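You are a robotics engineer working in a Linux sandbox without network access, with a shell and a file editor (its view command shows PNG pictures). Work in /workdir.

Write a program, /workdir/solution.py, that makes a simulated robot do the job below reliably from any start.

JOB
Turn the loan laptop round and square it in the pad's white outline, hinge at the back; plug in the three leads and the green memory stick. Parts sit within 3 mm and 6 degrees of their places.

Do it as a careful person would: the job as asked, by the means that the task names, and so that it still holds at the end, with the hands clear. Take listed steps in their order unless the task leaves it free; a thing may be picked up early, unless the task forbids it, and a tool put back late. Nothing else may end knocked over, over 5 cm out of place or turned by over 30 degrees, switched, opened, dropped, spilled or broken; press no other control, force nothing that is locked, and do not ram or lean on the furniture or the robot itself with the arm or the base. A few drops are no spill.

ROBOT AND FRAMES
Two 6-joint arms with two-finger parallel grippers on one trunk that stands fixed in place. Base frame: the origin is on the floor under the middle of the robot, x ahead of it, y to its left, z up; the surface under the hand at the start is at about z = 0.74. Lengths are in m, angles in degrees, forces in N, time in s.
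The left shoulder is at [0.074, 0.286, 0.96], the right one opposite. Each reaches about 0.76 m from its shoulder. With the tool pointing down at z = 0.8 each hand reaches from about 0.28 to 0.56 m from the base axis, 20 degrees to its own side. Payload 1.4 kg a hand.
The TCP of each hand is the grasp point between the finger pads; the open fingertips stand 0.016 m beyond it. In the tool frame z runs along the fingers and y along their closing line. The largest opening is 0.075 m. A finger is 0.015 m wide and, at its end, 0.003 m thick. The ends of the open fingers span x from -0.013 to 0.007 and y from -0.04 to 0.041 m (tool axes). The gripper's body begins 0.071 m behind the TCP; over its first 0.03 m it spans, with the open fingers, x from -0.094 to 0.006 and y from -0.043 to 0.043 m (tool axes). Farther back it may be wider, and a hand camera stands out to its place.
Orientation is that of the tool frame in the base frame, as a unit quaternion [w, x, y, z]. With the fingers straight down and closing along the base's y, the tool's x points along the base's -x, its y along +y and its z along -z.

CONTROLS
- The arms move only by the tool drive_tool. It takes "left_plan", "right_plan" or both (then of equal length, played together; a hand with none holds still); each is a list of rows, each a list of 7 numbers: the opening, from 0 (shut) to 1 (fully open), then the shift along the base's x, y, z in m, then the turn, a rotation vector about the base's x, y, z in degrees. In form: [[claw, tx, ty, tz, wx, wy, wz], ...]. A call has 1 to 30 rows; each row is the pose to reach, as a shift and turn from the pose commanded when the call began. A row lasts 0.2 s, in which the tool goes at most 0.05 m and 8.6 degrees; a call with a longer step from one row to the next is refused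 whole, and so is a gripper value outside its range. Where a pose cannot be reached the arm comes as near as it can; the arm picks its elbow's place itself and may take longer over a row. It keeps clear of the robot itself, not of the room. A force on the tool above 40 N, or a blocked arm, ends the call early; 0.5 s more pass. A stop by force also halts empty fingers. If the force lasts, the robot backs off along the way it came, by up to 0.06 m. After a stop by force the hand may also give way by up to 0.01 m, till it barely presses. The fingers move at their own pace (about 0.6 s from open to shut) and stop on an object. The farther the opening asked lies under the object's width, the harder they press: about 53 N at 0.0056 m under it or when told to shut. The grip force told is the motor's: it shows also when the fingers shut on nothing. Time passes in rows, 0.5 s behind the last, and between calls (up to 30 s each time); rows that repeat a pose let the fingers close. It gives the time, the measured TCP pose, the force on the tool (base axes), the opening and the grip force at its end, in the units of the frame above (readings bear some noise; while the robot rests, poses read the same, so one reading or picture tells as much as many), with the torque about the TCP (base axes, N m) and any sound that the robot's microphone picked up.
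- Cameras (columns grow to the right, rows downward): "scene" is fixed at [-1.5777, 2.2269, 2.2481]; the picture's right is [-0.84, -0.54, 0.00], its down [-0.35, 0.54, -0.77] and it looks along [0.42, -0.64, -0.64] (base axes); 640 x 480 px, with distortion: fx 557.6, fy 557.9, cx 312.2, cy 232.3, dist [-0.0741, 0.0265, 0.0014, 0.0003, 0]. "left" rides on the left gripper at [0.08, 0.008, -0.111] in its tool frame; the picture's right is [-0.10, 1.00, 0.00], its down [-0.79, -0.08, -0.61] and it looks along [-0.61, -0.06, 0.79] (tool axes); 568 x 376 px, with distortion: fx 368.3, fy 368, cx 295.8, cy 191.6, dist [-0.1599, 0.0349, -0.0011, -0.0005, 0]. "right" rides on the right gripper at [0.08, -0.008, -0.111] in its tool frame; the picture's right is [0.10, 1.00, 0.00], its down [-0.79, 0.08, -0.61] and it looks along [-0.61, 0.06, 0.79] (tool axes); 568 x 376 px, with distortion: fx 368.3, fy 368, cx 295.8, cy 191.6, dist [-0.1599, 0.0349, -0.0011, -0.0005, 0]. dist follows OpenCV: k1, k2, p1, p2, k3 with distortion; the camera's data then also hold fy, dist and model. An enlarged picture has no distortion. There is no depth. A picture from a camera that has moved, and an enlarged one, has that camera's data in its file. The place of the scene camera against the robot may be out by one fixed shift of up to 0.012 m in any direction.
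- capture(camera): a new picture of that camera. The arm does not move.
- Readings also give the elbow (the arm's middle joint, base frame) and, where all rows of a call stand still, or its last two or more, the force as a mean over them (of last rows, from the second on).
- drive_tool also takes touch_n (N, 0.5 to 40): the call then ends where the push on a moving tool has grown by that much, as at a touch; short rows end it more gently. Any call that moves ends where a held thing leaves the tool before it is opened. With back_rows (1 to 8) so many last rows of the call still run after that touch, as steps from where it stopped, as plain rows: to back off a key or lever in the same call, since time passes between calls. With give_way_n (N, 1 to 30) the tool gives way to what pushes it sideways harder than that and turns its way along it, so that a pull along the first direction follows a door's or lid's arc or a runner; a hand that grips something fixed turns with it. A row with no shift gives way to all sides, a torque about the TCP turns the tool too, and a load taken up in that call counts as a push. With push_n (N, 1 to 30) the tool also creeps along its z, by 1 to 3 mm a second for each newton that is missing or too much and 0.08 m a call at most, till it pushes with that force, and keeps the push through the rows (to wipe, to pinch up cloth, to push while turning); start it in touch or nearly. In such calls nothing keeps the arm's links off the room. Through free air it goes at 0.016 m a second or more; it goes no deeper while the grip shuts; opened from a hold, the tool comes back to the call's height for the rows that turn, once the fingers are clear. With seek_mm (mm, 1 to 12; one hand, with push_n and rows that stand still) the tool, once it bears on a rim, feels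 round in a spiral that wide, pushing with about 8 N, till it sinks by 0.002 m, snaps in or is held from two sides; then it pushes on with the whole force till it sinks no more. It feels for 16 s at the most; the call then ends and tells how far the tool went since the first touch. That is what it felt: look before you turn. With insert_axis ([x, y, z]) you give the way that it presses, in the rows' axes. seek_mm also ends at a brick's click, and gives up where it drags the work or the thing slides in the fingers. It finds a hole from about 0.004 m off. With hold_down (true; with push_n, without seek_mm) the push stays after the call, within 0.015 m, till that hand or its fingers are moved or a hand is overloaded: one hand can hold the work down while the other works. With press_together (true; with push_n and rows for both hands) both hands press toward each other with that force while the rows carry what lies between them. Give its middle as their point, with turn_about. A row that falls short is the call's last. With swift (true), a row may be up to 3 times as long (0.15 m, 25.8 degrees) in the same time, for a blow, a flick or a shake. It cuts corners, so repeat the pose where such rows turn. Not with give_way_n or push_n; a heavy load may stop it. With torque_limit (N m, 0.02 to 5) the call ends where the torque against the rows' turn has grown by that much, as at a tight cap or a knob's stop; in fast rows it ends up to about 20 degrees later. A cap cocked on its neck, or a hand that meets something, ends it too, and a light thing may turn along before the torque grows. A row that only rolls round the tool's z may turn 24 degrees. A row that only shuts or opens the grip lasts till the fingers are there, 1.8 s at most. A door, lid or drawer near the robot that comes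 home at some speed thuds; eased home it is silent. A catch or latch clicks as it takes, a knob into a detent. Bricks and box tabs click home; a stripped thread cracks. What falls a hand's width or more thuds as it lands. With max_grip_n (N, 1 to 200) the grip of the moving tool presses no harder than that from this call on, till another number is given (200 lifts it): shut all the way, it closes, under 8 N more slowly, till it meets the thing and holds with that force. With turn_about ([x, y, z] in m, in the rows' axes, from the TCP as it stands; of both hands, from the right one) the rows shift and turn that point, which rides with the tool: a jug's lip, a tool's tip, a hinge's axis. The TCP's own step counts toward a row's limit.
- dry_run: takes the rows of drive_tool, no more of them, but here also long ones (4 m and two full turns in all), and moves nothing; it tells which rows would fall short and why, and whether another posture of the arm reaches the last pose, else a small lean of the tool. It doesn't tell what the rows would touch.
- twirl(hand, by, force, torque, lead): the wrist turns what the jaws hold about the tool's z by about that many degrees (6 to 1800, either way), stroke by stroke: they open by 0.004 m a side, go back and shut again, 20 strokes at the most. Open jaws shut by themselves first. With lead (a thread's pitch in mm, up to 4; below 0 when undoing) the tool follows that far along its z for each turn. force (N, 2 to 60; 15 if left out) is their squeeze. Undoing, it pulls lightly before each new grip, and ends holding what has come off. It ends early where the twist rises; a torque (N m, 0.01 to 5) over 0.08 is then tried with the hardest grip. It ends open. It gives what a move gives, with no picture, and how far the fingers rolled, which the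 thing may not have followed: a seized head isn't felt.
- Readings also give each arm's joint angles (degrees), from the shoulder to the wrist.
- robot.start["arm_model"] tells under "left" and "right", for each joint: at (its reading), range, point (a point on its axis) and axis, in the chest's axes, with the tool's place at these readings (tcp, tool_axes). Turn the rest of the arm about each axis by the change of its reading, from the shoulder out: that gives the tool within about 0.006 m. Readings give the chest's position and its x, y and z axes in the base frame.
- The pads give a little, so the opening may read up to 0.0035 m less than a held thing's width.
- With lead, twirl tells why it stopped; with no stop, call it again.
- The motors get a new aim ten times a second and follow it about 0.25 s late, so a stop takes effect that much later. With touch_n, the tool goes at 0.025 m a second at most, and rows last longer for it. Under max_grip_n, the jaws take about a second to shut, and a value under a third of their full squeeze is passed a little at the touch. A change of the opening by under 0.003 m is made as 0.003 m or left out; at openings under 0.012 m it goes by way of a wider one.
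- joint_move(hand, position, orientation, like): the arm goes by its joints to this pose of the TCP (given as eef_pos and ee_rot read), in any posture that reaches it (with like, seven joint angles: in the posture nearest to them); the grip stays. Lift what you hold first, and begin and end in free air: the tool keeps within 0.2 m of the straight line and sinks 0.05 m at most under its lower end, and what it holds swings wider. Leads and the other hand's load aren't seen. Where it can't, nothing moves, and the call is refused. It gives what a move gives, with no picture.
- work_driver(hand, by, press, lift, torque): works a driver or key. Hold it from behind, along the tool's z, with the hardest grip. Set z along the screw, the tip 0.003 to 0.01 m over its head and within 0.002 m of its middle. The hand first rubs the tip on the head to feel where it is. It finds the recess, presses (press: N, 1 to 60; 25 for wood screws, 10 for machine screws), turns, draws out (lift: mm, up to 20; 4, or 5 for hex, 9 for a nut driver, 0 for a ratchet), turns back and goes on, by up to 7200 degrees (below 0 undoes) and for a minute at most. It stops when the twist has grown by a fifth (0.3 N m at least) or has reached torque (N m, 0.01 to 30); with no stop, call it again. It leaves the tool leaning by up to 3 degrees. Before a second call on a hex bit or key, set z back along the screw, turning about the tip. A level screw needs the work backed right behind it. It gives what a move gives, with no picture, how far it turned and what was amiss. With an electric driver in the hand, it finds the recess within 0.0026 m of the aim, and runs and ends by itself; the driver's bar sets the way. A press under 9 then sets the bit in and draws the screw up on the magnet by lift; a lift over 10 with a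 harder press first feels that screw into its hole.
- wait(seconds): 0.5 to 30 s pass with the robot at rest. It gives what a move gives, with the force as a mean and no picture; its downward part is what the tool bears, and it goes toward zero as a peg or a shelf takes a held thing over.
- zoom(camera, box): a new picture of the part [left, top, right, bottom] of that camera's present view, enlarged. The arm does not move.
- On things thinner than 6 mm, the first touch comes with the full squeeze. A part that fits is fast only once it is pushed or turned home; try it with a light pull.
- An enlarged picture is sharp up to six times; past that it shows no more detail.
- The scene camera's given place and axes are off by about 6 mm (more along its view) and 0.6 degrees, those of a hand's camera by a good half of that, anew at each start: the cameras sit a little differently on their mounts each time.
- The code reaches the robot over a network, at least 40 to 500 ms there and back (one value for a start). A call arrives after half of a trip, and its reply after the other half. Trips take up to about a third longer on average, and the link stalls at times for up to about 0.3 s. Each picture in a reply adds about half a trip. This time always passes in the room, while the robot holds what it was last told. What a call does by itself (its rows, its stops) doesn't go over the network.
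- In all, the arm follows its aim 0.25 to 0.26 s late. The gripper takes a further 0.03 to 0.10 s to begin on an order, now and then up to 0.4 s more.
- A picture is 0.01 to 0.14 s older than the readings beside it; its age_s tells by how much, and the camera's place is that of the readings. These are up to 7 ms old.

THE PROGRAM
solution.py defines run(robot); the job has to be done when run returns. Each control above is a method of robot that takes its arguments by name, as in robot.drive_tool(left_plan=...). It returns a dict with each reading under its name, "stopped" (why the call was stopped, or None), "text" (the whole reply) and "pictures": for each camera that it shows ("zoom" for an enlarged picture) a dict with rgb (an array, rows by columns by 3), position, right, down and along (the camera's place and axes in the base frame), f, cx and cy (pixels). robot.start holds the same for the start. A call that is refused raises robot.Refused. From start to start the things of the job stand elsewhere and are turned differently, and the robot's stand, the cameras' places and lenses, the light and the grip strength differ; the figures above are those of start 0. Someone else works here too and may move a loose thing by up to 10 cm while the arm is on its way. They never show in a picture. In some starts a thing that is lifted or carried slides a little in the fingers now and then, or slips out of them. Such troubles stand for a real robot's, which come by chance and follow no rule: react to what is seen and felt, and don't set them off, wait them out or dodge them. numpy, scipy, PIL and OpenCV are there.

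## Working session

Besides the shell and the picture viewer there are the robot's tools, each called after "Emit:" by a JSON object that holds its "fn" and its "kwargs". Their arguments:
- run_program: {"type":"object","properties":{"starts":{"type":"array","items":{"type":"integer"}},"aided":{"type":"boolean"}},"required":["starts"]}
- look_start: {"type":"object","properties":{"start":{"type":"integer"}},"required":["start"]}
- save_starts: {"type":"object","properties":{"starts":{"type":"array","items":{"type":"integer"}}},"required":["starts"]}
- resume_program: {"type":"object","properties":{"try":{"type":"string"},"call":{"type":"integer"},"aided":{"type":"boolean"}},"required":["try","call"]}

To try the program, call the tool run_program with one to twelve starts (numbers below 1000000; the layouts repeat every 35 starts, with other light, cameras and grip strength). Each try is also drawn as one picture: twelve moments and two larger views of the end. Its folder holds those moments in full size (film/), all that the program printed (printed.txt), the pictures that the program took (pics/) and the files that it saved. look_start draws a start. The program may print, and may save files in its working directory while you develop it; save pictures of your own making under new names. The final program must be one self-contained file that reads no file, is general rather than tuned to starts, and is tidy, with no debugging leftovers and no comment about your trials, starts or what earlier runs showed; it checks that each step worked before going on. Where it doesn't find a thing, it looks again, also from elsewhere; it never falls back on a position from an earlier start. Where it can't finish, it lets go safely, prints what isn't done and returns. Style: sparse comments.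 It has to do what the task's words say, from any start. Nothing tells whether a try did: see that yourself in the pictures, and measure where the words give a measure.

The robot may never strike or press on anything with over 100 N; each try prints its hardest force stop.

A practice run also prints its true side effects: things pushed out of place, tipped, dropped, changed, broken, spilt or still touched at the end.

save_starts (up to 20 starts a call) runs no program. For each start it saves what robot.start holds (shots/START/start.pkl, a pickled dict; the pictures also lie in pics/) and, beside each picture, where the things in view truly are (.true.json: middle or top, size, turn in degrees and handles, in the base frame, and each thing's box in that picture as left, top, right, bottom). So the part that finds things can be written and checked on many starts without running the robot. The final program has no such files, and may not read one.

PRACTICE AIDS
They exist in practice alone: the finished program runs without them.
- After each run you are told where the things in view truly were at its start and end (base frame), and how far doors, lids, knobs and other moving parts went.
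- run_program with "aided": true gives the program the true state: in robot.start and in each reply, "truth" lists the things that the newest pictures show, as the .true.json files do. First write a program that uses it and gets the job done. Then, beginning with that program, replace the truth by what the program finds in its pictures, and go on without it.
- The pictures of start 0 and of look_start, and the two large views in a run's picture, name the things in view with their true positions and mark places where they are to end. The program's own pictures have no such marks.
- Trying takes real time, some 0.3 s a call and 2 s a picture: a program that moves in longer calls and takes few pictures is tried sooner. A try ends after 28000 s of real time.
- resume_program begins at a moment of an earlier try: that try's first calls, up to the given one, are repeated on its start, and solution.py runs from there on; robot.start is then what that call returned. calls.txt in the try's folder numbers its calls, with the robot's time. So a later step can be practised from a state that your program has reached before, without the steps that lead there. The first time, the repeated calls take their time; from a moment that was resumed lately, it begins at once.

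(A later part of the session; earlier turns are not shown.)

```bash
cd /workdir && cat src/e_push.py src/f_plug.py
```

```text
def slide(pose, twist, length):
    """The laptop's pose after a push of this length; the twist is in its own frame."""
    turn = twist[..., 2] * length
    way, angle = length * np.sinc(turn / (2 * np.pi)), pose[..., 2] + turn / 2
    cos, sin = np.cos(angle) * way, np.sin(angle) * way
    return pose + np.stack([cos * twist[..., 0] - sin * twist[..., 1], sin * twist[..., 0] + cos * twist[..., 1], turn], -1)


def carried(pose, P):
    """Points of the laptop, seen from above, for many poses at once."""
    cos, sin = np.cos(pose[..., 2]), np.sin(pose[..., 2])
    return pose[..., :2] + np.stack([cos * P[..., 0] - sin * P[..., 1], sin * P[..., 0] + cos * P[..., 1]], -1)


def misfit(pose):
    return norm(pose[..., :2], axis=-1) + 0.2 * np.abs(wrap(pose[..., 2]))


class Pusher:
    """Moves the laptop by pushing at its sides with shut fingers."""

    GYRATION, FRICTION, HEIGHT, STAND_OFF = 0.155, 5.5, 0.0065, 0.016
    TILTS = (0.13, 0.2, 0.35, 0.47, 0.53, 0.585, 0.635), (-15, -3, 0, 11, 21, 32, 42)

    def __init__(self, eyes):
        self.eyes, self.body, self.world = eyes, eyes.body, eyes.world
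        rows = []
        for axis, sign, share, slant in itertools.product((0, 1), (-1, 1), np.linspace(-1, 1, 9), (0, -0.2, 0.2)):
            out = sign * np.eye(3)[axis]
            contact = out * HALF[axis] + np.eye(3)[1 - axis] * share * (HALF[1 - axis] - 0.028)
            force = rz(slant) @ -out
            spin = np.cross(contact, force)[2] / self.GYRATION ** 2
            speed = -(force + spin * np.cross(EZ, contact)) @ out
            rows.append((contact, out, force * self.FRICTION / np.hypot(1, spin * self.GYRATION),
                         np.r_[force[:2], spin] / speed, np.full(3, abs(slant))))
        self.contact, self.out, self.force, self.twist, slants = np.array(rows).transpose(1, 0, 2)
        self.slanted, self.effort = slants[:, 0] > 0, 1.15

    def strain(self, arm, tip):
        """How far the arm has to stretch to these places; infinite where the hand may not go."""
        base = tip + self.world.x[:2]
        r = norm(base - arm.points[0, :2], axis=-1)
        clear = (base[..., 0] > 0.185) & (arm.side * base[..., 1] > -0.15) & (tip[..., 0] < 0.2) & (tip[..., 1] > -0.235)
        return np.where(clear & (r > self.TILTS[0][0]) & (r < self.TILTS[0][-1]), r, np.inf)

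    def plan(self, pose, barred, depth=4, width=40):
        """The first stroke (arm, contact, length) of the best series that a beam search finds."""
        poses, costs, firsts, best = pose[None], np.zeros(1), None, (np.inf, None)
        fee = min(0.07 * misfit(pose), 0.012)
        plugged = np.any([part.home & (norm((self.contact - part.port)[:, :2], axis=1) < 0.02) for part in self.world.parts], 0)
        for _ in range(depth):
            lengths = np.minimum(misfit(poses), 0.13)[:, None, None] * np.array([0.15, 0.3, 0.45, 0.6, 0.8, 1.0, 1.2])
            start = poses[:, None, None]
            end, half = (slide(start, self.twist[:, None], lengths * share) for share in (1, 0.5))
            tips = carried(start, (self.contact + self.STAND_OFF * self.out)[:, None]), carried(end, self.contact[:, None])
            strains = np.array([np.maximum(*(self.strain(arm, tip) for tip in tips)) for arm in self.body.arms])
            strains[:, :, plugged] = np.inf
            if firsts is None:
                for arm, contact in barred:
                    strains[self.body.arms.index(arm), :, norm(self.contact - contact, axis=1) < 0.01] = np.inf
            cost = costs[:, None, None] + fee + lengths * (0.15 + 0.06 * self.slanted[:, None] + 0.3 * np.maximum(
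                strains.min(0).clip(0, 1) - 0.55, 0)) + 3 * (self.trespass(half) + self.trespass(end))
            cost[np.isinf(strains.min(0))] = np.inf
            total = (cost + misfit(end)).ravel()
            order = np.argsort(total)[:8 * width]
            cells = np.round(end.reshape(-1, 3)[order] * [1, 1, 0.2] / min(0.12 * misfit(pose), 0.02))
            order = order[np.sort(np.unique(cells, axis=0, return_index=True)[1])][:width]
            order = order[np.isfinite(total[order])]
            if not len(order):
                break
            n, k, m = np.unravel_index(order, cost.shape)
            firsts = ([firsts[i] for i in n] if firsts else
                      [(self.body.arms[strains[:, 0, i, j].argmin()], i, lengths[0, 0, j]) for i, j in zip(k, m)])
            poses, costs = end[n, k, m], cost[n, k, m]
            best = min(best, (total[order[0]], firsts[0]), key=lambda item: item[0])
        if best[1] is None:
            raise Trouble('no side of the laptop is in reach')
        return best[1]

    @staticmethod
    def trespass(pose):
        """How far the laptop would stand toward the leaflet, the plugs or the table's edges."""
        cos, sin = np.abs(np.cos(pose[..., 2])), np.abs(np.sin(pose[..., 2]))
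        x, y, a, b = pose[..., 0], pose[..., 1], HALF[0] * cos + HALF[1] * sin, HALF[0] * sin + HALF[1] * cos
        return sum(np.maximum(over, 0) for over in (x + a - 0.235, -0.215 - y + b, -0.225 - x + a, y + b - 0.44))

    def hand_at(self, arm, tip):
        """Tool axes for working at this place: in the arm's own plane, leaning out as far as it needs."""
        way = self.world.to_base(tip)[:2] - arm.points[0, :2]
        return facing(np.arctan2(way[1], way[0]), np.interp(norm(way), *self.TILTS) * DEG)

    def touching(self, arm, k, pose, gap=0.0, rise=0.0):
        """Joint angles with the fingers at contact k of a laptop at this pose, and the force for sliding it."""
        contact, out = from_laptop(pose, self.contact[k]), rz(pose[2]) @ self.out[k]
        R = self.hand_at(arm, contact + self.STAND_OFF * out)
        flank = (FINGER @ R.T @ -out).max()
        tip = contact + (gap + flank) * out + (self.HEIGHT + rise) * EZ
        force = rz(pose[2]) @ self.force[k] - 0.6 * norm(self.force[k]) * max(R[:, 2] @ out, 0) * EZ
        return self.world.reach(arm, tip, R), force

    def stroke(self, arm, k, length):
        """Carry out one push; tells whether the hand could go there."""
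        body, world, pose = self.body, self.world, self.world.laptop
        along = lambda s, **offsets: self.touching(arm, k, slide(pose, self.twist[k], s), **offsets)
        try:
            above, beside = (along(0, gap=self.STAND_OFF - 0.004, rise=rise)[0] for rise in (0.045, 0))
            end = along(length + 0.005)[0]
        except Trouble:
            return False
        self.eyes.rest(self.eyes.other(arm))
        if not body.can_go(arm, above, beside, end):
            return False
        arm.claw = 0.0
        self.eyes.travel(arm, above, (above + beside) / 2, beside)
        if world.tip(arm)[2] > LID - 0.006:
            return True
        q, force = along(0, gap=-0.002)
        body.play({arm: arm.ramp(q + arm.lead(q, q - arm.q) + arm.load(0.35 * force), 3)}, hold=2)
        if length > 0.02 or misfit(slide(pose, self.twist[k], length)) > 0.06:
            length = self.sweep(arm, k, pose, length - 0.003)
        else:
            length = self.nudge(arm, k, pose, force, length)
        clear = [along(length, gap=gap, rise=rise)[0] for gap, rise in ((0.012, 0.002), (0.016, 0.02), (0.016, 0.05))]
        body.go(arm, *clear, hold=0)
        world.expect_laptop(slide(pose, self.twist[k], length), 0.001 + 0.12 * length)
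        return True

    def sweep(self, arm, k, pose, length):
        """Slide the laptop along in one move, and learn what force that takes; gives how far it went."""
        steps = np.r_[np.linspace(0, length, 3 + int(length / 0.01)), length + 0.008]
        path = [self.touching(arm, k, slide(pose, self.twist[k], s)) for s in steps]
        aims = [q + arm.load(self.effort * force, q) + arm.lead(q, ahead - q) for (q, force), (ahead, _) in zip(path, path[1:])]
        self.body.play({arm: arm.ramp(aims[0], 2) + aims[1:]}, hold=1)
        end = slide(pose, self.twist[k], length)
        short = (self.world.tip(arm) - self.world.tip(arm, path[-2][0])) @ rz(end[2]) @ self.out[k]
        if self.world.tip(arm)[2] < LID - 0.008:
            self.effort = np.clip(self.effort + np.clip(12 * short, -0.1, 0.1), 0.9, 1.8)
        return length - np.clip(short, -0.02, 0.03)

    def nudge(self, arm, k, pose, force, length):
        """Tap the laptop along in steps that shrink toward the end; gives how far it went."""
        inward = rz(pose[2]) @ -self.out[k]
        way = rz(pose[2]) @ (self.twist[k] * [1, 1, 0] + self.twist[k, 2] * np.cross(EZ, self.contact[k]))
        rest, start, gone, strength = arm.aim, None, 0.0, 0.6 * self.effort
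        for _ in range(45):
            aim = rest + arm.step(gone * way)
            self.body.play({arm: [aim + arm.load(strength * force), aim]}, hold=1, swift=True)
            start = self.world.tip(arm) if start is None else start
            step = (self.world.tip(arm) - start) @ inward - gone
            gone += step
            left = length - gone
            if left < max(0.0003, 0.4 * step):
                break
            pace = 0.2 if left > 0.004 else 0.12
            strength += pace if step < 0.1 * left else pace / 3 if step < 0.3 * left else -0.2 if step > 0.8 * left else 0
            strength = min(strength, 2.4 * self.effort, 15 / norm(force))
        return gone

    def squared(self, within):
        pose = self.world.laptop
        return norm(pose[:2]) < within and abs(pose[2]) < within / 0.14

    def square(self):
        """Push until the laptop stands in the outline."""
        barred = []
        for _ in range(45):
            if self.squared(0.0012):
                return
            arm, k, length = self.plan(self.world.laptop, barred)
            if self.stroke(arm, k, length):
                barred = []
                self.eyes.survey(arm, max(0.001, 0.05 * misfit(self.world.laptop)))
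            else:
                barred.append((arm, self.contact[k]))
        raise Trouble('the laptop would not settle in the outline')


def compose(a, b):
    return a[0] + a[1] @ b[0], a[1] @ b[1]


def inverse(a):
    return -a[0] @ a[1], a[1].T


def yaw_of(R):
    return np.arctan2(-R[0, 1], R[1, 1])


class Grip:
    """A way to take a part: by its sides, or by its ends if it only has to be shifted."""

    def __init__(self, part, tilt, roll=0, by_ends=False):
        self.part, self.tilt, self.roll, self.by_ends = part, tilt * DEG, roll * DEG, by_ends
        self.width = 2 * part.half[1] + part.nose if by_ends else 2 * part.half[0]
        self.opening = self.width + (0.02 if by_ends else 0.022)
        self.drawback = (8 + 0.05 * abs(tilt + 25) if by_ends else 0.15 * abs(tilt - 30) + 0.7 * abs(roll)) * DEG

    @classmethod
    def choices(cls, part):
        yield from (cls(part, tilt, roll) for tilt in (14, 22, 30, 38) for roll in range(-28, 29, 7))
        if not part.corded:
            yield from (cls(part, tilt, by_ends=True) for tilt in (-45, -35, -25, -10, 10, 30))

    def at(self, pose):
        """Where the fingertips go, and the tool's axes, for a part that lies at this pose."""
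        part = self.part
        along = part.nose / 2 if self.by_ends else part.half[1] - 0.02 - 0.003 * (not part.corded)
        spot = pose[0] + rz(yaw_of(pose[1])) @ [0, along, self.width / 2 * abs(np.sin(self.roll)) - part.half[2]]
        return spot, facing(yaw_of(pose[1]) + np.pi / 2 * (not self.by_ends), self.tilt, self.roll)

    def at_port(self, world, arm):
        """The turn about its own axis (only a round plug may have one) at which the part goes in, and the ease of it."""
        rated = []
        for twist in np.arange(0, 21 if self.part.round else 1, 4) * DEG:
            R = about(EY, -twist) @ facing(np.pi / 2, self.tilt)
            margin = world.joints(arm, self.part.port - [0, 0.02, 0.005] - R @ FINGERTIP, R)[1]
            rated.append((min(margin, 32 * DEG) - twist, twist))
        return max(rated)[::-1]


class Fetcher:
    """Finds the parts and handles them with the right hand."""

    HOVER = 0.035
    DESK = np.array([[x, y, 0] for x in np.arange(-0.27, 0.28, 0.02) for y in np.arange(-0.47, -0.18, 0.02)])

    def __init__(self, eyes):
        self.eyes, self.body, self.world, self.arm = eyes, eyes.body, eyes.world, eyes.body.right
        self.source = self.grip = None

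    def fetch(self, part):
        """Search the desk beside the ports, the likeliest place first, and take the part."""
        odds = (1 + (norm(self.DESK - part.whereabouts, axis=1) / 0.07) ** 2) ** -2
        for _ in range(8):
            view, shown = self.eyes.look_over(self.DESK, odds)
            odds = odds * (1 - 0.85 * shown)
            for pose in part.find(view, self.DESK.mean(0), 0.26)[:3]:
                loose = norm(pose[0] - part.seat(self.world.laptop)[0]) > 0.008
                if loose and norm(self.DESK - pose[0], axis=1).min() < 0.025 and self.pick(part, pose):
                    return
        raise Trouble(f'the {part.name} could not be found and picked up')

    def pick(self, part, pose):
        """Take the part from about this pose, shifting it first if it lies awkwardly; tells whether the hand has it."""
        for _ in range(4):
            pose = self.hover(part, pose)
            if pose is None:
                break
            part.whereabouts = pose[0]
            if self.take(part, pose):
                if not self.grip.by_ends:
                    self.gauge(part)
                    return True
                pose = self.lay(part, part.lying(part.port[0] + 0.008, -0.285, 0))
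        return False

    def choose_grip(self, part, pose):
        """The handiest grip that the arm can reach, or None."""
        world, arm, rated = self.world, self.arm, []
        for grip in Grip.choices(part):
            spot, R = grip.at(pose)
            path, margins = zip(*(world.joints(arm, spot + shift - R @ FINGERTIP, R)
                                  for shift in ([0, 0, self.HOVER], [-0.01, 0, -0.008])))
            later = 32 * DEG if grip.by_ends else grip.at_port(world, arm)[1]
            if min(margins) > 3 * DEG:
                rated.append((min(*margins, 25 * DEG) + 0.6 * later - grip.drawback, grip, path))
        rated.sort(key=lambda item: -item[0])
        return next((grip for _, grip, path in rated if self.body.can_go(arm, *path)), None)

    def hover(self, part, pose):
        """Bring the open hand over the part; gives its pose as seen from there, or None."""
        arm = self.arm
        for _ in range(4):
            self.grip = self.choose_grip(part, pose)
            if self.grip is None:
                break
            spot, R = self.grip.at(pose)
            arm.claw = self.grip.opening / OPENING
            self.eyes.travel(arm, self.world.reach(arm, spot + self.HOVER * EZ, R), floor=0.045)
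            view = self.eyes.look(arm)
            found = part.find(view, pose[0], 0.12, pose)
            if not found:
                break
            before, pose = pose, min(found, key=lambda other: norm(other[0] - pose[0]))
            if norm(pose[0] - before[0]) < 0.012 and norm(rvec(pose[1] @ before[1].T)) < 10 * DEG:
                return part.fit(self.eyes.close_up(view, pose[0], 0.04), pose, part.LYING, (0.002, 0.001, 0.0006))[0]
        return None

    def creep(self, q, force=np.zeros(3)):
        """One short move toward q, with the lead that friction and this force need."""
        arm, way = self.arm, q - self.arm.q
        self.body.play({arm: arm.ramp(q + arm.lead(q, way) + arm.load(force, q))}, hold=2)
        if not force.any():
            arm.learn(q, way)

    def take(self, part, pose):
        """Go down to the desk and shut the fingers; tells whether they have the part between them."""
        body, world, arm = self.body, self.world, self.arm
        spot, R = self.grip.at(pose)
        arm.extra[:] = 0
        body.go(arm, world.reach(arm, spot + 0.018 * EZ, R))
        for height in (0.01, 0.003):
            self.creep(world.reach(arm, spot + (height + 0.011 * abs(np.sin(self.grip.roll))) * EZ, R))
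        self.creep(world.reach(arm, spot, R), -2.5 * EZ)
        if self.grip.roll:
            body.grip(arm, self.grip.width + 0.007)
            self.creep(world.reach(arm, spot, R), -3.5 * EZ)
        body.grip(arm, 0)
        if abs(arm.gap - self.grip.width + 0.0008) > (0.0035 if self.grip.by_ends else 0.0015):
            self.let_go(part)
            return False
        p, R = compose(inverse(world.tool(arm)), pose)
        self.source, part.grasp = pose, (p * [1, self.grip.by_ends, 1], R)
        return True

    def gauge(self, part):
        """Work out how the part sits in the fingers, while they and it still touch the desk."""
        world, arm, desk = self.world, self.arm, 0 if on_pad(self.source[0]) else TABLE
        view, cant = self.look(part), abs(world.tool(arm)[1][2, 1])
        world.update(lambda: world.tip(arm)[2] - desk - cant * (arm.gap / 2 + 0.003), 0.0007 + 0.002 * cant)
        world.place_camera(view)
        p, R = world.tool(arm)
        across = R[:, 1] * np.sign(part.grasp[1][1, 0])
        ahead = unit(np.cross(EZ, across))
        axes = np.column_stack([across, ahead, np.cross(across, ahead)])
        height = desk + part.fillet + np.abs(axes[2]) @ (part.half - part.fillet)
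        part.grasp = compose(inverse((p, R)), (np.r_[self.held(part)[0][:2], height], axes))
        self.refit(part, view, np.array([0.0001, 0.0025, 0.0004 + 0.002 * cant, 0.5 * DEG, 0.1 * DEG, 0.1 * DEG]), 0.0025)
        self.source = part.pose

    def held(self, part):
        return compose(self.world.tool(self.arm), part.grasp)

    def holding(self, part, pose):
        """Joint angles that bring the held part to this pose."""
        p, R = compose(pose, inverse(part.grasp))
        return self.world.reach(self.arm, p + R @ FINGERTIP, R)

    def look(self, part):
        part.pose = self.held(part)
        return self.eyes.look(self.arm)

    def refit(self, part, view, sigma, reach):
        """Fit the part in the fingers to an enlarged picture; gives the share of its outline that was found."""
        zoom = self.eyes.close_up(view, self.held(part)[0], 0.028)
        part.pose, share = part.fit(zoom, self.held(part), sigma, (reach, 0.001, 0.0006), True)
        part.grasp = compose(inverse(self.world.tool(self.arm)), part.pose)
        return share

    def carry(self, part, *poses):
        """Lift the held part just clear of the others and take it through these poses."""
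        p, R = self.held(part)
        self.body.go(self.arm, *(self.holding(part, pose) for pose in ((np.r_[p[:2], 0.03], R), *poses)))
        self.check_hold(part)

    def check_hold(self, part):
        if self.arm.gap < self.grip.width - 0.004:
            raise Trouble(f'the {part.name} slipped out of the fingers')

    def lay(self, part, pose):
        """Put the held part down at this pose, and give that back."""
        self.carry(part, (pose[0] + 0.022 * EZ, pose[1]), (pose[0] + 0.008 * EZ, pose[1]))
        self.creep(self.holding(part, pose), -1.5 * EZ)
        self.let_go(part)
        return pose

    def let_go(self, part):
        body, world, arm = self.body, self.world, self.arm
        body.play({arm: [arm.q]}, hold=1)
        body.grip(arm, self.grip.opening)
        part.pose = part.grasp = None
        p, R = world.tool(arm)
        body.go(arm, *(world.joints(arm, p + rise * EZ, R)[0] for rise in (0.02, 0.04)))


class Plugger:
    """Pushes the parts into their ports with the right hand while the left one backs the laptop."""

    FORCES = (4, 6, 9, 12, 15, 18, 21, 24, 27)
    FLEX = 0.0003

    def __init__(self, pusher):
        self.pusher, self.eyes, self.body, self.world = pusher, pusher.eyes, pusher.body, pusher.world
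        self.fetcher, self.arm, self.helper = Fetcher(self.eyes), self.body.right, self.body.left
        self.braced = None

    def plug(self, part):
        self.brace(part)
        self.fetcher.fetch(part)
        part.twist = self.fetcher.grip.at_port(self.world, self.arm)[0]
        self.fetcher.carry(part, self.before_port(part, [0, -0.035, 0.02]))
        self.insert(part)
        self.fetcher.let_go(part)
        self.unbrace()
        part.home = True
        if not self.seen_home(part, self.eyes.look(self.arm)):
            self.inspect([part])

    def check_laptop(self):
        if not self.pusher.squared(0.004):
            raise Trouble('the laptop has moved')

    def brace(self, part):
        """Set the left fingers against the laptop's far side, in line with the port."""
        body, world, arm = self.body, self.world, self.helper

        def fingers(gap, rise):
            edge = from_laptop(world.laptop, np.array([part.port[0], HALF[1], 0.007]))
            R = about(EX, 12 * DEG) @ self.pusher.hand_at(arm, edge)
            return world.reach(arm, edge + ((FINGER @ R.T @ -EY).max() + gap) * EY + rise * EZ, R)

        arm.claw = 0.0
        self.eyes.travel(arm, fingers(0.014, 0.045), floor=0.05)
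        body.anchor(arm, fingers(0.014, 0.045))
        self.eyes.look(arm)
        self.check_laptop()
        self.braced = arm.q.copy()
        body.go(arm, fingers(0.013, 0.022), fingers(0.012, 0))
        if world.tip(arm)[2] > LID - 0.008:
            raise Trouble('the left fingers found no room behind the laptop')
        touch = fingers(0, 0)
        body.play({arm: arm.ramp(touch + arm.lead(touch, touch - arm.q) + arm.load(-2 * EY), 4)}, hold=2)
        self.braced = arm.q.copy()

    def unbrace(self):
        if self.braced is not None:
            p, R = self.world.tool(self.helper)
            self.braced = None
            self.body.go(self.helper, *(self.world.joints(self.helper, p + way, R)[0]
                                        for way in ([0, 0.012, 0], [0, 0.015, 0.05])), hold=0)

    def before_port(self, part, offset):
        """The part's pose when its nose's tip is at this offset from the port."""
        p, R = part.seat(self.world.laptop)
        return p + rz(self.world.laptop[2]) @ (offset - part.nose * EY), R

    def nose(self, part):
        """The offset of the held part's nose from its port."""
        p, R = self.fetcher.held(part)
        return to_laptop(self.world.laptop, p + R[:, 1] * (part.half[1] + part.nose)) - part.port

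    def slope(self, part):
        """How steeply the camera looks down on the port. The part's place is least sure along that line."""
        way = to_laptop(self.world.laptop, self.eyes.last[self.arm].p) - part.port
        return way[2] / way[1]

    def presenting(self, part, aside, depth):
        """Joint angles with the nose at this depth on the line of sight that passes the port so far aside."""
        offset = [aside[0], depth, aside[1] + self.slope(part) * min(depth, 0.002)]
        return self.fetcher.holding(part, self.before_port(part, offset))

    def bearing(self, part):
        """How far aside of the port the nose's line of sight passes."""
        x, y, z = self.nose(part)
        return np.array([x, z - self.slope(part) * min(y, 0.002)])

    def insert(self, part):
        """Feel for the port, each time at the likeliest place that is left, until the part snaps in."""
        grid = np.stack(np.meshgrid(*[np.linspace(-0.005, 0.005, 41)] * 2), -1)
        odds = (1 + (norm(grid, axis=-1) / 0.0012) ** 2) ** -2
        for attempt in range(10):
            aside = grid.reshape(-1, 2)[cv2.GaussianBlur(odds, (0, 0), 3).argmax()]
            self.line_up(part, aside)
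            tried = self.press(part, aside, thorough=attempt % 4 == 3)
            if self.body.snapped:
                return
            odds *= 1 - 0.85 * np.exp(-0.5 * (norm(grid - tried, axis=-1) / 0.001) ** 2)
            self.draw_back(part)
        raise Trouble(f'the {part.name} would not go in')

    def draw_back(self, part):
        offset = self.nose(part) * [1, 0, 1] - 0.015 * EY
        self.body.go(self.arm, self.fetcher.holding(part, self.before_port(part, offset)))

    def line_up(self, part, aside):
        """Look at the port, then bring the nose up to it."""
        fetcher = self.fetcher
        self.arm.extra *= 0.5
        self.body.go(self.arm, fetcher.holding(part, self.before_port(part, [0, -0.028, 0.003])))
        fetcher.look(part)
        fetcher.check_hold(part)
        self.check_laptop()
        for depth in (-0.022, -0.017, -0.013, -0.01, -0.007):
            fetcher.creep(self.presenting(part, aside, depth))
        fetcher.look(part)
        self.body.snapped = False
        for step in range(12):
            depth, astray = self.nose(part)[1], norm(self.bearing(part) - aside) > 0.0012 and step < 5
            if depth > 0.0005:
                break
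            fetcher.creep(self.presenting(part, aside, depth + (0.0007 if astray and depth > -0.006 else 0.0025)))

    def press(self, part, aside, thorough):
        """Push harder and harder until the part snaps in or proves to bear on the rim; gives where it first bore."""
        ahead = lambda: self.presenting(part, aside, self.nose(part)[1] + 0.001)
        for _ in range(5):
            q, way = ahead(), ahead() - self.arm.q
            self.squeeze(q, part, 2)
            if norm(self.bearing(part) - aside) < 0.001 or self.nose(part)[1] > 0.005:
                break
            self.arm.learn(q, way)
        tried, start = self.bearing(part), self.nose(part)[1]
        for force in self.FORCES:
            self.squeeze(ahead(), part, force)
            depth = self.nose(part)[1] - self.FLEX * force
            stuck = force >= 12 and depth < min(start + 0.0005, 0.0045) and not thorough
            if self.body.snapped or stuck or norm(self.bearing(part) - aside) > 0.0045:
                break
        self.squeeze(self.arm.q, part, 0, rows=5)
        self.world.expect_laptop(self.world.laptop, 0.001)
        return tried

    def squeeze(self, q, part, force, rows=3):
        """Push the part toward q with this force, and the laptop back with nearly as much."""
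        arm, helper, inward = self.arm, self.helper, rz(self.world.laptop[2])[:, 1]
        counter = max(force - 2.0, 1.5) * (-inward - 0.4 * EZ)
        self.body.play({arm: arm.ramp(q + arm.lead(q, q - arm.q) + arm.load(force * inward, q, part.grasp[0]), rows),
                        helper: helper.ramp(self.braced + helper.load(counter, self.braced, FINGERTIP - 0.017 * EZ), rows)},
                       hold=2)

    def seen_home(self, part, view):
        """Whether this picture shows the part in its port."""
        seat = part.seat(self.world.laptop)
        if not view.inside(view.free, view.project(seat[0])):
            return False
        sigma = np.array([0.002, 0.004, 0.0005, DEG, DEG, 3 * DEG])
        pose, share = part.fit(self.eyes.close_up(view, seat[0], 0.035), seat, sigma, (0.004, 0.002, 0.001, 0.0006))
        return share > 0.4 and norm(pose[0] - seat[0]) < 0.003

    def inspect(self, parts):
        """Look from above whether these parts are in their ports; one that is twice seen not to be has to go in again."""
        doubts = {part: 0 for part in parts}
        for _ in range(5):
            if doubts:
                seats = np.array([part.seat(self.world.laptop)[0] for part in doubts])
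                view, shown = self.eyes.look_over(seats, np.ones(len(seats)))
                for part, clear in zip(list(doubts), shown):
                    doubts[part] += clear
                    if self.seen_home(part, view):
                        del doubts[part]
                    elif doubts[part] > 1:
                        part.home, part.whereabouts = False, part.port
                        raise Trouble(f'the {part.name} is not in its port')

    def free_hands(self):
        """Put down what the hand holds, and take the fingers from the laptop."""
        fetcher = self.fetcher
        try:
            for part in self.world.parts:
                if part.grasp and self.arm.gap > 0.005:
                    if self.nose(part)[1] > -0.012:
                        self.draw_back(part)
                    fetcher.lay(part, fetcher.source)
        finally:
            for part in self.world.parts:
                if part.grasp:
                    fetcher.let_go(part)
            self.unbrace()
```

```bash
cd /workdir && cat src/a_arm.py src/b_wparts.py
```

```text
"""Square the loan laptop in the pad's outline, then plug in its three leads and the memory stick.

Places are in the pad's frame (origin in the middle of the outline, x to the back) unless named otherwise.
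"""
import copy
import itertools

import cv2
import numpy as np
from scipy.ndimage import gaussian_filter1d, map_coordinates
from scipy.spatial.transform import Rotation

DEG = np.pi / 180
EX, EY, EZ = np.eye(3)
DOWN = np.diag([-1.0, 1.0, -1.0])
norm = np.linalg.norm

OPENING = 0.075
FINGERTIP = np.array([0.005, 0, 0.016])
FINGER = np.array([[x, side * y, z] for side in (-1, 1) for x, y, z in (
    (0.001, 0.003, 0), (-0.006, 0.003, 0), (0.002, 0.007, -0.017), (-0.014, 0.007, -0.017))])
STIFFNESS = np.array([80.0, 80.0, 80.0, 10.0, 10.0, 10.0])
LAG = np.array([0.3, 0.7, 0.75, 0.6, 0.6, 0.55]) * DEG
SLACK = np.array([0.15, 0.17, 0.22, 0.3, 0.3, 0.3]) * DEG


class Trouble(Exception):
    """A step did not work."""


def rmat(v):
    return Rotation.from_rotvec(v).as_matrix()


def rvec(R):
    return Rotation.from_matrix(R).as_rotvec()


def skew(a):
    return np.array([[0, -a[2], a[1]], [a[2], 0, -a[0]], [-a[1], a[0], 0]])


def about(axis, angle):
    K = skew(axis)
    return np.eye(3) + np.sin(angle) * K + (1 - np.cos(angle)) * K @ K


def rz(angle):
    return about(EZ, angle)


def wrap(angle):
    return (angle + np.pi) % (2 * np.pi) - np.pi


def unit(v):
    return v / (norm(v, axis=-1, keepdims=True) + 1e-12)


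class Arm:
    """One soft arm, commanded joint by joint: q is where it reads, aim is what it was last told."""

    def __init__(self, robot, hand):
        self.robot, self.hand = robot, hand
        self.side = 1 if hand == 'left' else -1
        model, chest = robot.start['arm_model'][hand], np.array(robot.start['chest position'])
        self.used = [i for i, a in enumerate(model['axis']) if norm(a) > 0.5]
        self.zero = np.array(model['at'])[self.used] * DEG
        self.limits = np.array(model['range'])[self.used] * DEG
        self.points = np.array(model['point'])[self.used] + chest
        self.axes = unit(np.array(model['axis'])[self.used])
        self.tcp = np.array(model['tcp']) + chest
        self.tool = rmat(rvec(np.array(model['tool_axes']).T))
        tcp, R, _, P = self.chain(np.array([0, 0, 90, 90, 90, 0]) * DEG)
        self.shoulder, self.upper, self.fore = P[1], P[2] - P[1], P[3] - P[2]
        self.drop = P[3, 2] - P[4, 2]
        self.wrist = (np.array([P[3, 0], P[3, 1], P[4, 2]]) - tcp) @ R
        self.read(robot.start)
        self.aim, self.claw, self.extra = self.q.copy(), min(1.0, self.gap / OPENING), np.zeros((2, 6))

    def chain(self, q):
        """Base-frame TCP, tool axes, Jacobian and joint places."""
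        R, t, axes, points = np.eye(3), np.zeros(3), [], []
        for axis, point, angle in zip(self.axes, self.points, q - self.zero):
            axes.append(R @ axis)
            points.append(R @ point + t)
            turn = about(axis, angle)
            t, R = t + R @ (point - turn @ point), R @ turn
        tcp, axes, points = R @ self.tcp + t, np.array(axes), np.array(points)
        return tcp, R @ self.tool, np.vstack([np.cross(axes, tcp - points).T, axes.T]), points

    def solve(self, p, R):
        """Joint angles for base-frame poses, and their least distance from a limit (below 0: out of reach)."""
        w = p + R @ self.wrist - self.points[0]
        heading = np.arctan2(w[..., 1], w[..., 0])
        out = np.stack([np.cos(heading), np.sin(heading), 0 * heading], -1)
        across = np.cross(EZ, out)
        z = R[..., 2]
        pitch = np.arctan2((z * out).sum(-1), z[..., 2]) % (2 * np.pi)
        r = norm(w[..., :2], axis=-1) - (self.shoulder - self.points[0])[0] - self.drop * np.sin(pitch)
        h = w[..., 2] + (self.points[0] - self.shoulder)[2] - self.drop * np.cos(pitch)
        a, b = norm(self.upper), norm(self.fore)
        cos = (r * r + h * h - a * a - b * b) / (2 * a * b)
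        bend = np.arccos(np.clip(cos, -1, 1))
        lift = np.arctan2(r, h) - np.arctan2(b * np.sin(bend), a + b * np.cos(bend))
        elbow = bend + np.arctan2(self.fore[2], self.fore[0])
        hinge = np.cos(pitch)[..., None] * out - np.sin(pitch)[..., None] * EZ
        roll = np.arctan2((R[..., 1] * hinge).sum(-1), (R[..., 0] * hinge).sum(-1))
        lean = np.arcsin(np.clip((z * across).sum(-1), -1, 1))
        q = np.stack([-self.side * heading, lift, elbow, pitch - lift - elbow,
                      np.pi / 2 + self.side * lean, self.side * roll], -1)
        margin = np.minimum(q - self.limits[:, 0], self.limits[:, 1] - q).min(-1)
        return q, np.minimum(margin, np.where(cos < 1, bend - 15 * DEG, -cos))

    def read(self, reply):
        q = np.array(reply[self.hand + '_joint angles'])[self.used] * DEG
        tcp, R, J, _ = self.chain(q)
        told = Rotation.from_quat(np.roll(reply[self.hand + '_ee_rot'], -1)).as_matrix()
        weight = np.repeat([1 / 1e-4, 1 / 1.2e-3], 3)
        error = np.r_[reply[self.hand + '_eef_pos'] - tcp, rvec(told @ R.T)] * weight
        J = J * weight[:, None]
        self.q = q + np.linalg.solve(J.T @ J + np.eye(6) / 7e-4 ** 2, J.T @ error)
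        self.gap = reply[self.hand + '_finger_gap']
        self.force = np.array(reply[self.hand + '_wrist_force'])

    def rows(self, aims):
        p0, R0 = self.chain(self.aim)[:2]
        poses = [self.chain(aim)[:2] for aim in aims]
        return [[self.claw, *map(float, p - p0), *map(float, rvec(R @ R0.T) / DEG)] for p, R in poses]

    def ramp(self, goal, least=1, start=None, pace=1.0):
        start = self.aim if start is None else start
        p0, R0 = self.chain(start)[:2]
        p, R, J, _ = self.chain(goal)
        speed = np.maximum(np.abs(J @ (goal - start)), np.abs(self.chain(start)[2] @ (goal - start)))
        n = max(least, int(np.ceil(max(norm(speed[:3]) / 0.035, norm(speed[3:]) / (7 * DEG)) / pace)))
        return [start + (goal - start) * k / n for k in range(1, n + 1)]

    def load(self, force, q=None, point=FINGERTIP):
        """The lead that the aim needs for this point of the tool to press with this force."""
        _, R, J, _ = self.chain(self.q if q is None else q)
        return J.T @ np.r_[force, np.cross(R @ point, force)] / STIFFNESS

    def lag(self, q):
        """How far friction holds each joint back; the shoulder's grows with its load."""
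        return LAG + np.eye(6)[1] * 0.7 * DEG * max(np.sin(q[1]), 0)

    def lead(self, q, way):
        """How far the aim has to be ahead of joints that come to q this way."""
        return (0.92 * self.lag(q) + np.where(way > 0, *self.extra)) * np.clip(way / SLACK, -1, 1)

    def learn(self, q, way):
        """Adapt the lead to how far the joints stopped short of q."""
        short = np.clip(way / SLACK, -1, 1) * np.clip(q - self.q, -0.6 * DEG, 0.6 * DEG)
        self.extra = np.clip(self.extra + 0.6 * short * [way > 0, way < 0], -0.6 * LAG, DEG)

    def step(self, shift):
        """The joints' turn that shifts the tool by a little."""
        return np.linalg.solve(self.chain(self.q)[2], np.r_[shift, 0, 0, 0])


class Body:
    """Both arms, and the calls that move them."""

    def __init__(self, robot):
        self.robot = robot
        self.left, self.right = self.arms = [Arm(robot, hand) for hand in ('left', 'right')]
        self.reply, self.snapped = robot.start, False

    def take(self, reply):
        self.reply = reply
        self.snapped |= 'snap' in reply.get('heard', '')
        for arm in self.arms:
            arm.read(reply)

    def anchor(self, arm, q):
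        """Go to q by an absolute move, after which the aim is known."""
        p, R = arm.chain(q)[:2]
        like = np.zeros(7)
        like[arm.used] = q / DEG
        turn = np.roll(Rotation.from_matrix(R).as_quat(), 1)
        self.take(self.robot.joint_move(hand=arm.hand, position=p.tolist(), orientation=turn.tolist(),
                                        like=like.tolist()))
        arm.aim = q.copy()

    def play(self, plans, hold=0, **options):
        """Play lists of aims for one arm or both."""
        length = max(map(len, plans.values())) + hold
        plans = {arm: aims + aims[-1:] * (length - len(aims)) for arm, aims in plans.items()}
        for k in range(0, length, 30):
            self.take(self.robot.drive_tool(**{arm.hand + '_plan': arm.rows(aims[k:k + 30])
                                               for arm, aims in plans.items()}, **options))
            for arm, aims in plans.items():
                arm.aim = aims[k:k + 30][-1].copy()
            why = self.reply['stopped'] or next((key for key in self.reply if 'out of reach' in key), None)
            if why:
                for arm in plans:
                    self.recover(arm)
                raise Trouble(f'a move ended early: {why}')

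    def recover(self, arm):
        """Make the aim known again after a move that was cut short."""
        for _ in range(5):
            try:
                return self.anchor(arm, np.clip(arm.q, arm.limits[:, 0] + 0.5 * DEG, arm.limits[:, 1] - 0.5 * DEG))
            except self.robot.Refused:
                self.take(self.robot.drive_tool(**{arm.hand + '_plan': [[arm.claw, 0.01, 0, 0.015, 0, 0, 0]]}))

    def can_go(self, arm, *path):
        return 'every row is in reach' in self.robot.dry_run(**{arm.hand + '_plan': arm.rows(path)})

    def go(self, arm, *path, hold=2, pace=1.0):
        aims = [arm.aim]
        for q in path[:-1]:
            aims += arm.ramp(q, start=aims[-1], pace=pace)
        last = path[-1] + arm.lead(path[-1], path[-1] - (path[-2] if len(path) > 1 else arm.q))
        self.play({arm: aims[1:] + arm.ramp(last, start=aims[-1], pace=pace)}, hold)

    def grip(self, arm, width, hold=3):
        arm.claw = width / OPENING
        self.play({arm: [arm.aim]}, hold)


class Part:
    """A plug or the stick. Its frame: origin in the middle of its body, y toward its metal nose, z up."""

    LYING = np.array([0.005, 0.005, 0.001, 0.5 * DEG, 0.5 * DEG, 10 * DEG])

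    def __init__(self, name, body, nose, fillet, port_x, port_size):
        self.name, self.colour, self.corded = name, name.split()[0], 'lead' in name
        self.half, self.nose, self.fillet = np.array(body) / 2000, nose / 1000, fillet / 1000
        self.port, self.port_size = np.array([port_x / 1000, -HALF[1], 0.0106]), np.array(port_size) / 1000
        self.round = port_size[0] == port_size[1]
        self.least = {'black': 0.1, 'white': 0.045}.get(self.colour, 0.15)
        self.pose, self.grasp, self.home, self.twist = None, None, False, 0.0
        self.whereabouts = self.port * [1.5, 1, 0] - 0.15 * EY

    def key(self, view):
        """An image in which this part is brighter than what lies round it."""
        red, green, blue = view.rgb.transpose(2, 0, 1)
        dark = np.minimum(red * np.exp(view.grey_hue) - 2 * blue, -blue)
        return {'black': dark, 'white': blue, 'yellow': view.yellow, 'green': 2 * (green - red)}[self.colour]

    def box(self, pose):
        """A box round the body, the nose and the boot: its middle, axes and half sizes."""
        back = 0.02 * self.corded
        return pose[0] + pose[1][:, 1] * (self.nose - back) / 2, pose[1], self.half + [0.001, (self.nose + back) / 2, 0.001]

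    def seat(self, laptop):
        return from_laptop(laptop, self.port - self.half[1] * EY), rz(laptop[2]) @ about(EY, -self.twist)

    def silhouette(self, camera, step=0.001):
        """Points, tangents and outward normals of the rounded body's outline, for a camera here in its frame."""
        corners = np.array(list(itertools.product((-1, 1), repeat=3))) * (self.half - self.fillet)
        ahead = unit(-camera)
        side = unit(np.cross(ahead, [0.3, 0.5, -0.2]))
        flat = (corners - camera) @ np.array([side, np.cross(ahead, side)]).T / ((corners - camera) @ ahead)[:, None]
        hull = corners[cv2.convexHull(flat.astype(np.float32) * 1000, returnPoints=False).ravel()]
        following = np.roll(hull, -1, 0)
        normals = unit(np.cross(hull - camera, following - camera))
        normals *= np.sign(normals @ camera)[:, None]
        P, N = [], []
        for a, b, before, normal in zip(hull, following, np.roll(normals, 1, 0), normals):
            bend, run = int(norm(normal - before) * self.fillet / step + 0.7), int(norm(b - a) / step) + 1
            P += [a] * bend + list(np.linspace(a, b, run))
            N += list(unit(np.linspace(before, normal, bend + 2)[1:-1])) + [normal] * run
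        N = np.array(N)
        P = np.array(P) + self.fillet * N
        rays = unit(P - camera)
        boot = np.outer(-self.half[1] - np.linspace(0.001, 0.016, 6), EY) - camera
        keep = ~(self.corded & (norm(np.cross(rays[:, None], boot), axis=-1).min(1) < 0.0052))
        return P[keep], unit(np.cross(N, rays))[keep], N[keep]

    def fit(self, view, pose, sigma, reaches=(0.007, 0.004, 0.002, 0.001, 0.0006), pinched=False):
        """The pose near this one (sigma: shifts and turns in its own axes) whose outline best fits the picture.

        Also gives the share of the outline that was found. Of a pinched part only the ends count.
        """
        image, x, (p0, R0) = self.key(view), np.zeros(6), pose
        least = self.least * view.level
        moved = lambda y: (p0 + R0 @ y[:3], R0 @ rmat(y[3:]))
        for reach in reaches:
            p, R = moved(x)
            P, T, N = self.silhouette((view.p - p) @ R)
            seen = np.abs(N[:, 0]) < 0.4 if pinched else view.shows(p + P @ R.T)
            if seen.sum() < 6:
                return pose, 0.0
            P, T, N, per_metre = P[seen], T[seen], N[seen], view.f[0] / norm(p - view.p)
            uv, along, normal, _ = view.across(p + P @ R.T, T @ R.T, N @ R.T)
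            pixels = max(3, int(round(reach * per_metre)))
            steps, profile = view.profiles(image, uv, along, normal, pixels)
            blur = max(2.2, 0.0004 * per_metre)
            offset, strength = peaks(steps, -2.5 * blur * gaussian_filter1d(profile, blur, order=1, mode='nearest'), pixels)
            hit, scale = uv + offset[:, None] * normal, reach / 2.5

            def misses(y):
                p, R = moved(y)
                return ((view.project(p + P @ R.T) - hit) * normal).sum(1) / per_metre

            for _ in range(3):
                r, J = linearise(misses, x)
                w = 0.3 * np.minimum(strength / (2 * least), 1) ** 2 / (1 + (r / scale) ** 2) ** 2 / scale ** 2
                x = x - np.linalg.solve(J.T @ (J * w[:, None]) + np.diag(sigma ** -2.0), J.T @ (w * r) + x / sigma ** 2)
        return moved(x), np.mean((strength > least) & (np.abs(r) < max(0.0004, 1 / per_metre)))

    def lying(self, x, y, yaw):
        return np.array([x, y, self.half[2] + (0 if on_pad(np.array([x, y])) else TABLE)]), rz(yaw)

    def coloured(self, view, P, seen):
        """Which of these cells of the desk, a millimetre each, have this part's colour."""
        flat = cv2.remap(view.rgb, view.project(P).astype(np.float32), None, cv2.INTER_LINEAR, None, cv2.BORDER_REPLICATE)
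        red, green, blue = cv2.GaussianBlur(flat, (0, 0), 1).transpose(2, 0, 1) + 3
        hue, verdure = np.log(blue / red) - view.grey_hue, np.log(green / red) - 0.3 * view.grey_hue
        if self.colour in ('yellow', 'green'):
            return (hue < -0.45) & (verdure < 0.2) if self.colour == 'yellow' else (verdure > 0.25) & (green > 1.25 * blue)
        grey = (np.abs(hue) < 0.3) & (verdure < 0.2)
        bare = grey & seen & ~on_pad(P, -0.003)
        desk = np.percentile(blue[bare], 60) if bare.sum() > 500 else 1.8 * view.level
        for size, low, high in ((61, 0.6, 1.4), (41, 0.75, 1.15), (31, 0.8, 1.1)):
            weight = (bare & (blue > low * desk) & (blue < high * desk)).astype(np.float32)
            total, count = (cv2.blur(cv2.blur(image, (size, size)), (size, size)) for image in (weight * blue, weight))
            desk = (total + 0.01 * desk) / (count + 0.01)
        return grey & (blue < 0.53 * desk if self.colour == 'black' else blue > np.where(on_pad(P, 0.003), 0.8, 1.08) * desk)

    def sightings(self, P, mask):
        """Poses at which a patch of this part's size lies in the mask."""
        count, labels, stats, _ = cv2.connectedComponentsWithStats(cv2.morphologyEx(mask, cv2.MORPH_OPEN, disk(4)))
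        for i in range(1, count):
            if 0.5 < stats[i, 4] / (4e6 * self.half[0] * self.half[1]) < 3.2:
                cells = P[labels == i, :2]
                axis = np.linalg.eigh(np.cov(cells.T))[1][:, 1]
                yaw = wrap(2 * np.arctan2(-axis[0], axis[1])) / 2
                slack = np.ptp(cells @ axis) / 2 - self.half[1]
                for shift in (0, -0.6, 0.6) if slack > 0.007 else (0,):
                    for turn in (0, np.pi) if self.corded and abs(yaw) > 60 * DEG else (0,):
                        yield self.lying(*cells.mean(0) + shift * slack * axis, yaw + turn)

    def contrast(self, view, pose):
        """How much the body stands out from the desk on its worst side (0 if partly hidden), and how much its boot does."""
        (p, R), image, end = pose, self.key(view) / view.level, self.half[1]

        def shade(P):
            P = p + P @ R.T
            return np.median(view.sample(image, view.project(P))) if len(P) and view.shows(P).all() else np.nan

        line = lambda x, y0, y1, z=0.0: np.linspace([x, y0, z], [x, y1, z], 7)
        P, _, N = self.silhouette((view.p - p) @ R)
        ring, flank = P + 0.004 * N, np.abs(P[:, 1]) < end - 0.002
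        around = [shade(ring[flank & (side * P[:, 0] > 0)]) for side in (-1, 1)]
        around += [np.min([shade(line(x, y, y + 0.002)) for x in (-0.009, 0.009)]) for y in (end + 0.006, -end - 0.008)]
        body = shade(line(0, 0.004 - end, end - 0.004, self.half[2]))
        boot = [shade(line(x, -end - 0.022, -end - 0.01)) for x in (0, -0.011, 0.011)]
        return np.nan_to_num([body - np.max(around), boot[0] - np.fmax(*boot[1:])])

    def find(self, view, middle, span, *hints):
        """Poses within span of middle at which the part seems to lie in this picture, best first."""
        steps = np.arange(-span - 0.04, span + 0.04, 0.001)
        P = np.stack(np.broadcast_arrays(middle[0] + steps[None], middle[1] + steps[:, None], self.half[2]), -1)
        seen = view.shows(P) & ~hidden_by_box(view.p, P, *laptop_box(view.laptop))
        mask, rated, best = self.coloured(view, P, seen) & seen, [], []
        for guess in (*hints, *self.sightings(P, mask.astype(np.uint8))):
            pose, share = self.fit(view, guess, self.LYING)
            body, boot = self.contrast(view, pose)
            spine = view.behind(pose[0] + np.linspace([0, -0.01, 0.004], [0, 0.01, 0.004], 9) @ pose[1].T, self.half[2])
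            if share > 0.35 and body > 3 * self.least and view.inside(mask, (spine - P[0, 0])[:, :2] * 1000).mean() > 0.6:
                rated.append((2 * share + min(body, 1) + self.corded * np.clip(boot / body, -1, 1), pose))
        for _, pose in sorted(rated, key=lambda item: -item[0]):
            if all(norm(pose[0] - other[0]) > 0.025 for other in best):
                best.append(pose)
        return best

    def port_pixel(self, view):
        """Where the picture shows the middle of this part's empty port, or None."""
        cell, size, laptop = 0.00025, self.port_size / 2, view.laptop
        way = to_laptop(laptop, view.p) - self.port
        if self.home or norm(way) > 0.3 or unit(way)[1] > -0.5:
            return None
        on_face = lambda u, v: from_laptop(laptop, self.port + np.multiply.outer(u, EX) + np.multiply.outer(v, EZ))
        grid = lambda margin: np.meshgrid(*(np.arange(-n, n + 1) * cell for n in ((size + margin) / cell).astype(int)))
        u, v = grid(0.0017)
        rim = np.hypot(u, v) - size[0] if self.round else np.maximum(np.abs(u) - size[0], np.abs(v) - size[1])
        flat = view.sample(view.lum, view.project(on_face(*grid(0.01))))
        score, place = best_match(flat, np.tanh(rim * view.f[0] / norm(way)))
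        du, dv = place * cell
        patch = view.sample(view.lum, view.project(on_face(u + du, v + dv)))
        dark = np.median(patch[rim < 0]) < 0.55 * np.percentile(patch[rim > 0.0005], 10)
        clear = view.shows(on_face(u + du, v + dv)[::len(u) - 1, ::len(u[0]) - 1] - 0.0005 * rz(laptop[2])[:, 1]).all()
        return view.project(on_face(du, dv)) if dark and score > (0.88 if clear else 0.93) else None


def make_parts():
    return [Part('black power lead', (13, 30, 13), 10, 2.5, 82, (6.4, 6.4)),
            Part('yellow network lead', (15, 30, 12), 13, 1.5, 30, (12.9, 9.0)),
            Part('white screen lead', (14, 30, 10), 6.5, 1.5, -22, (9.5, 3.6)),
            Part('green memory stick', (18, 43, 10), 10, 1.8, -74, (13.2, 5.6))]
```

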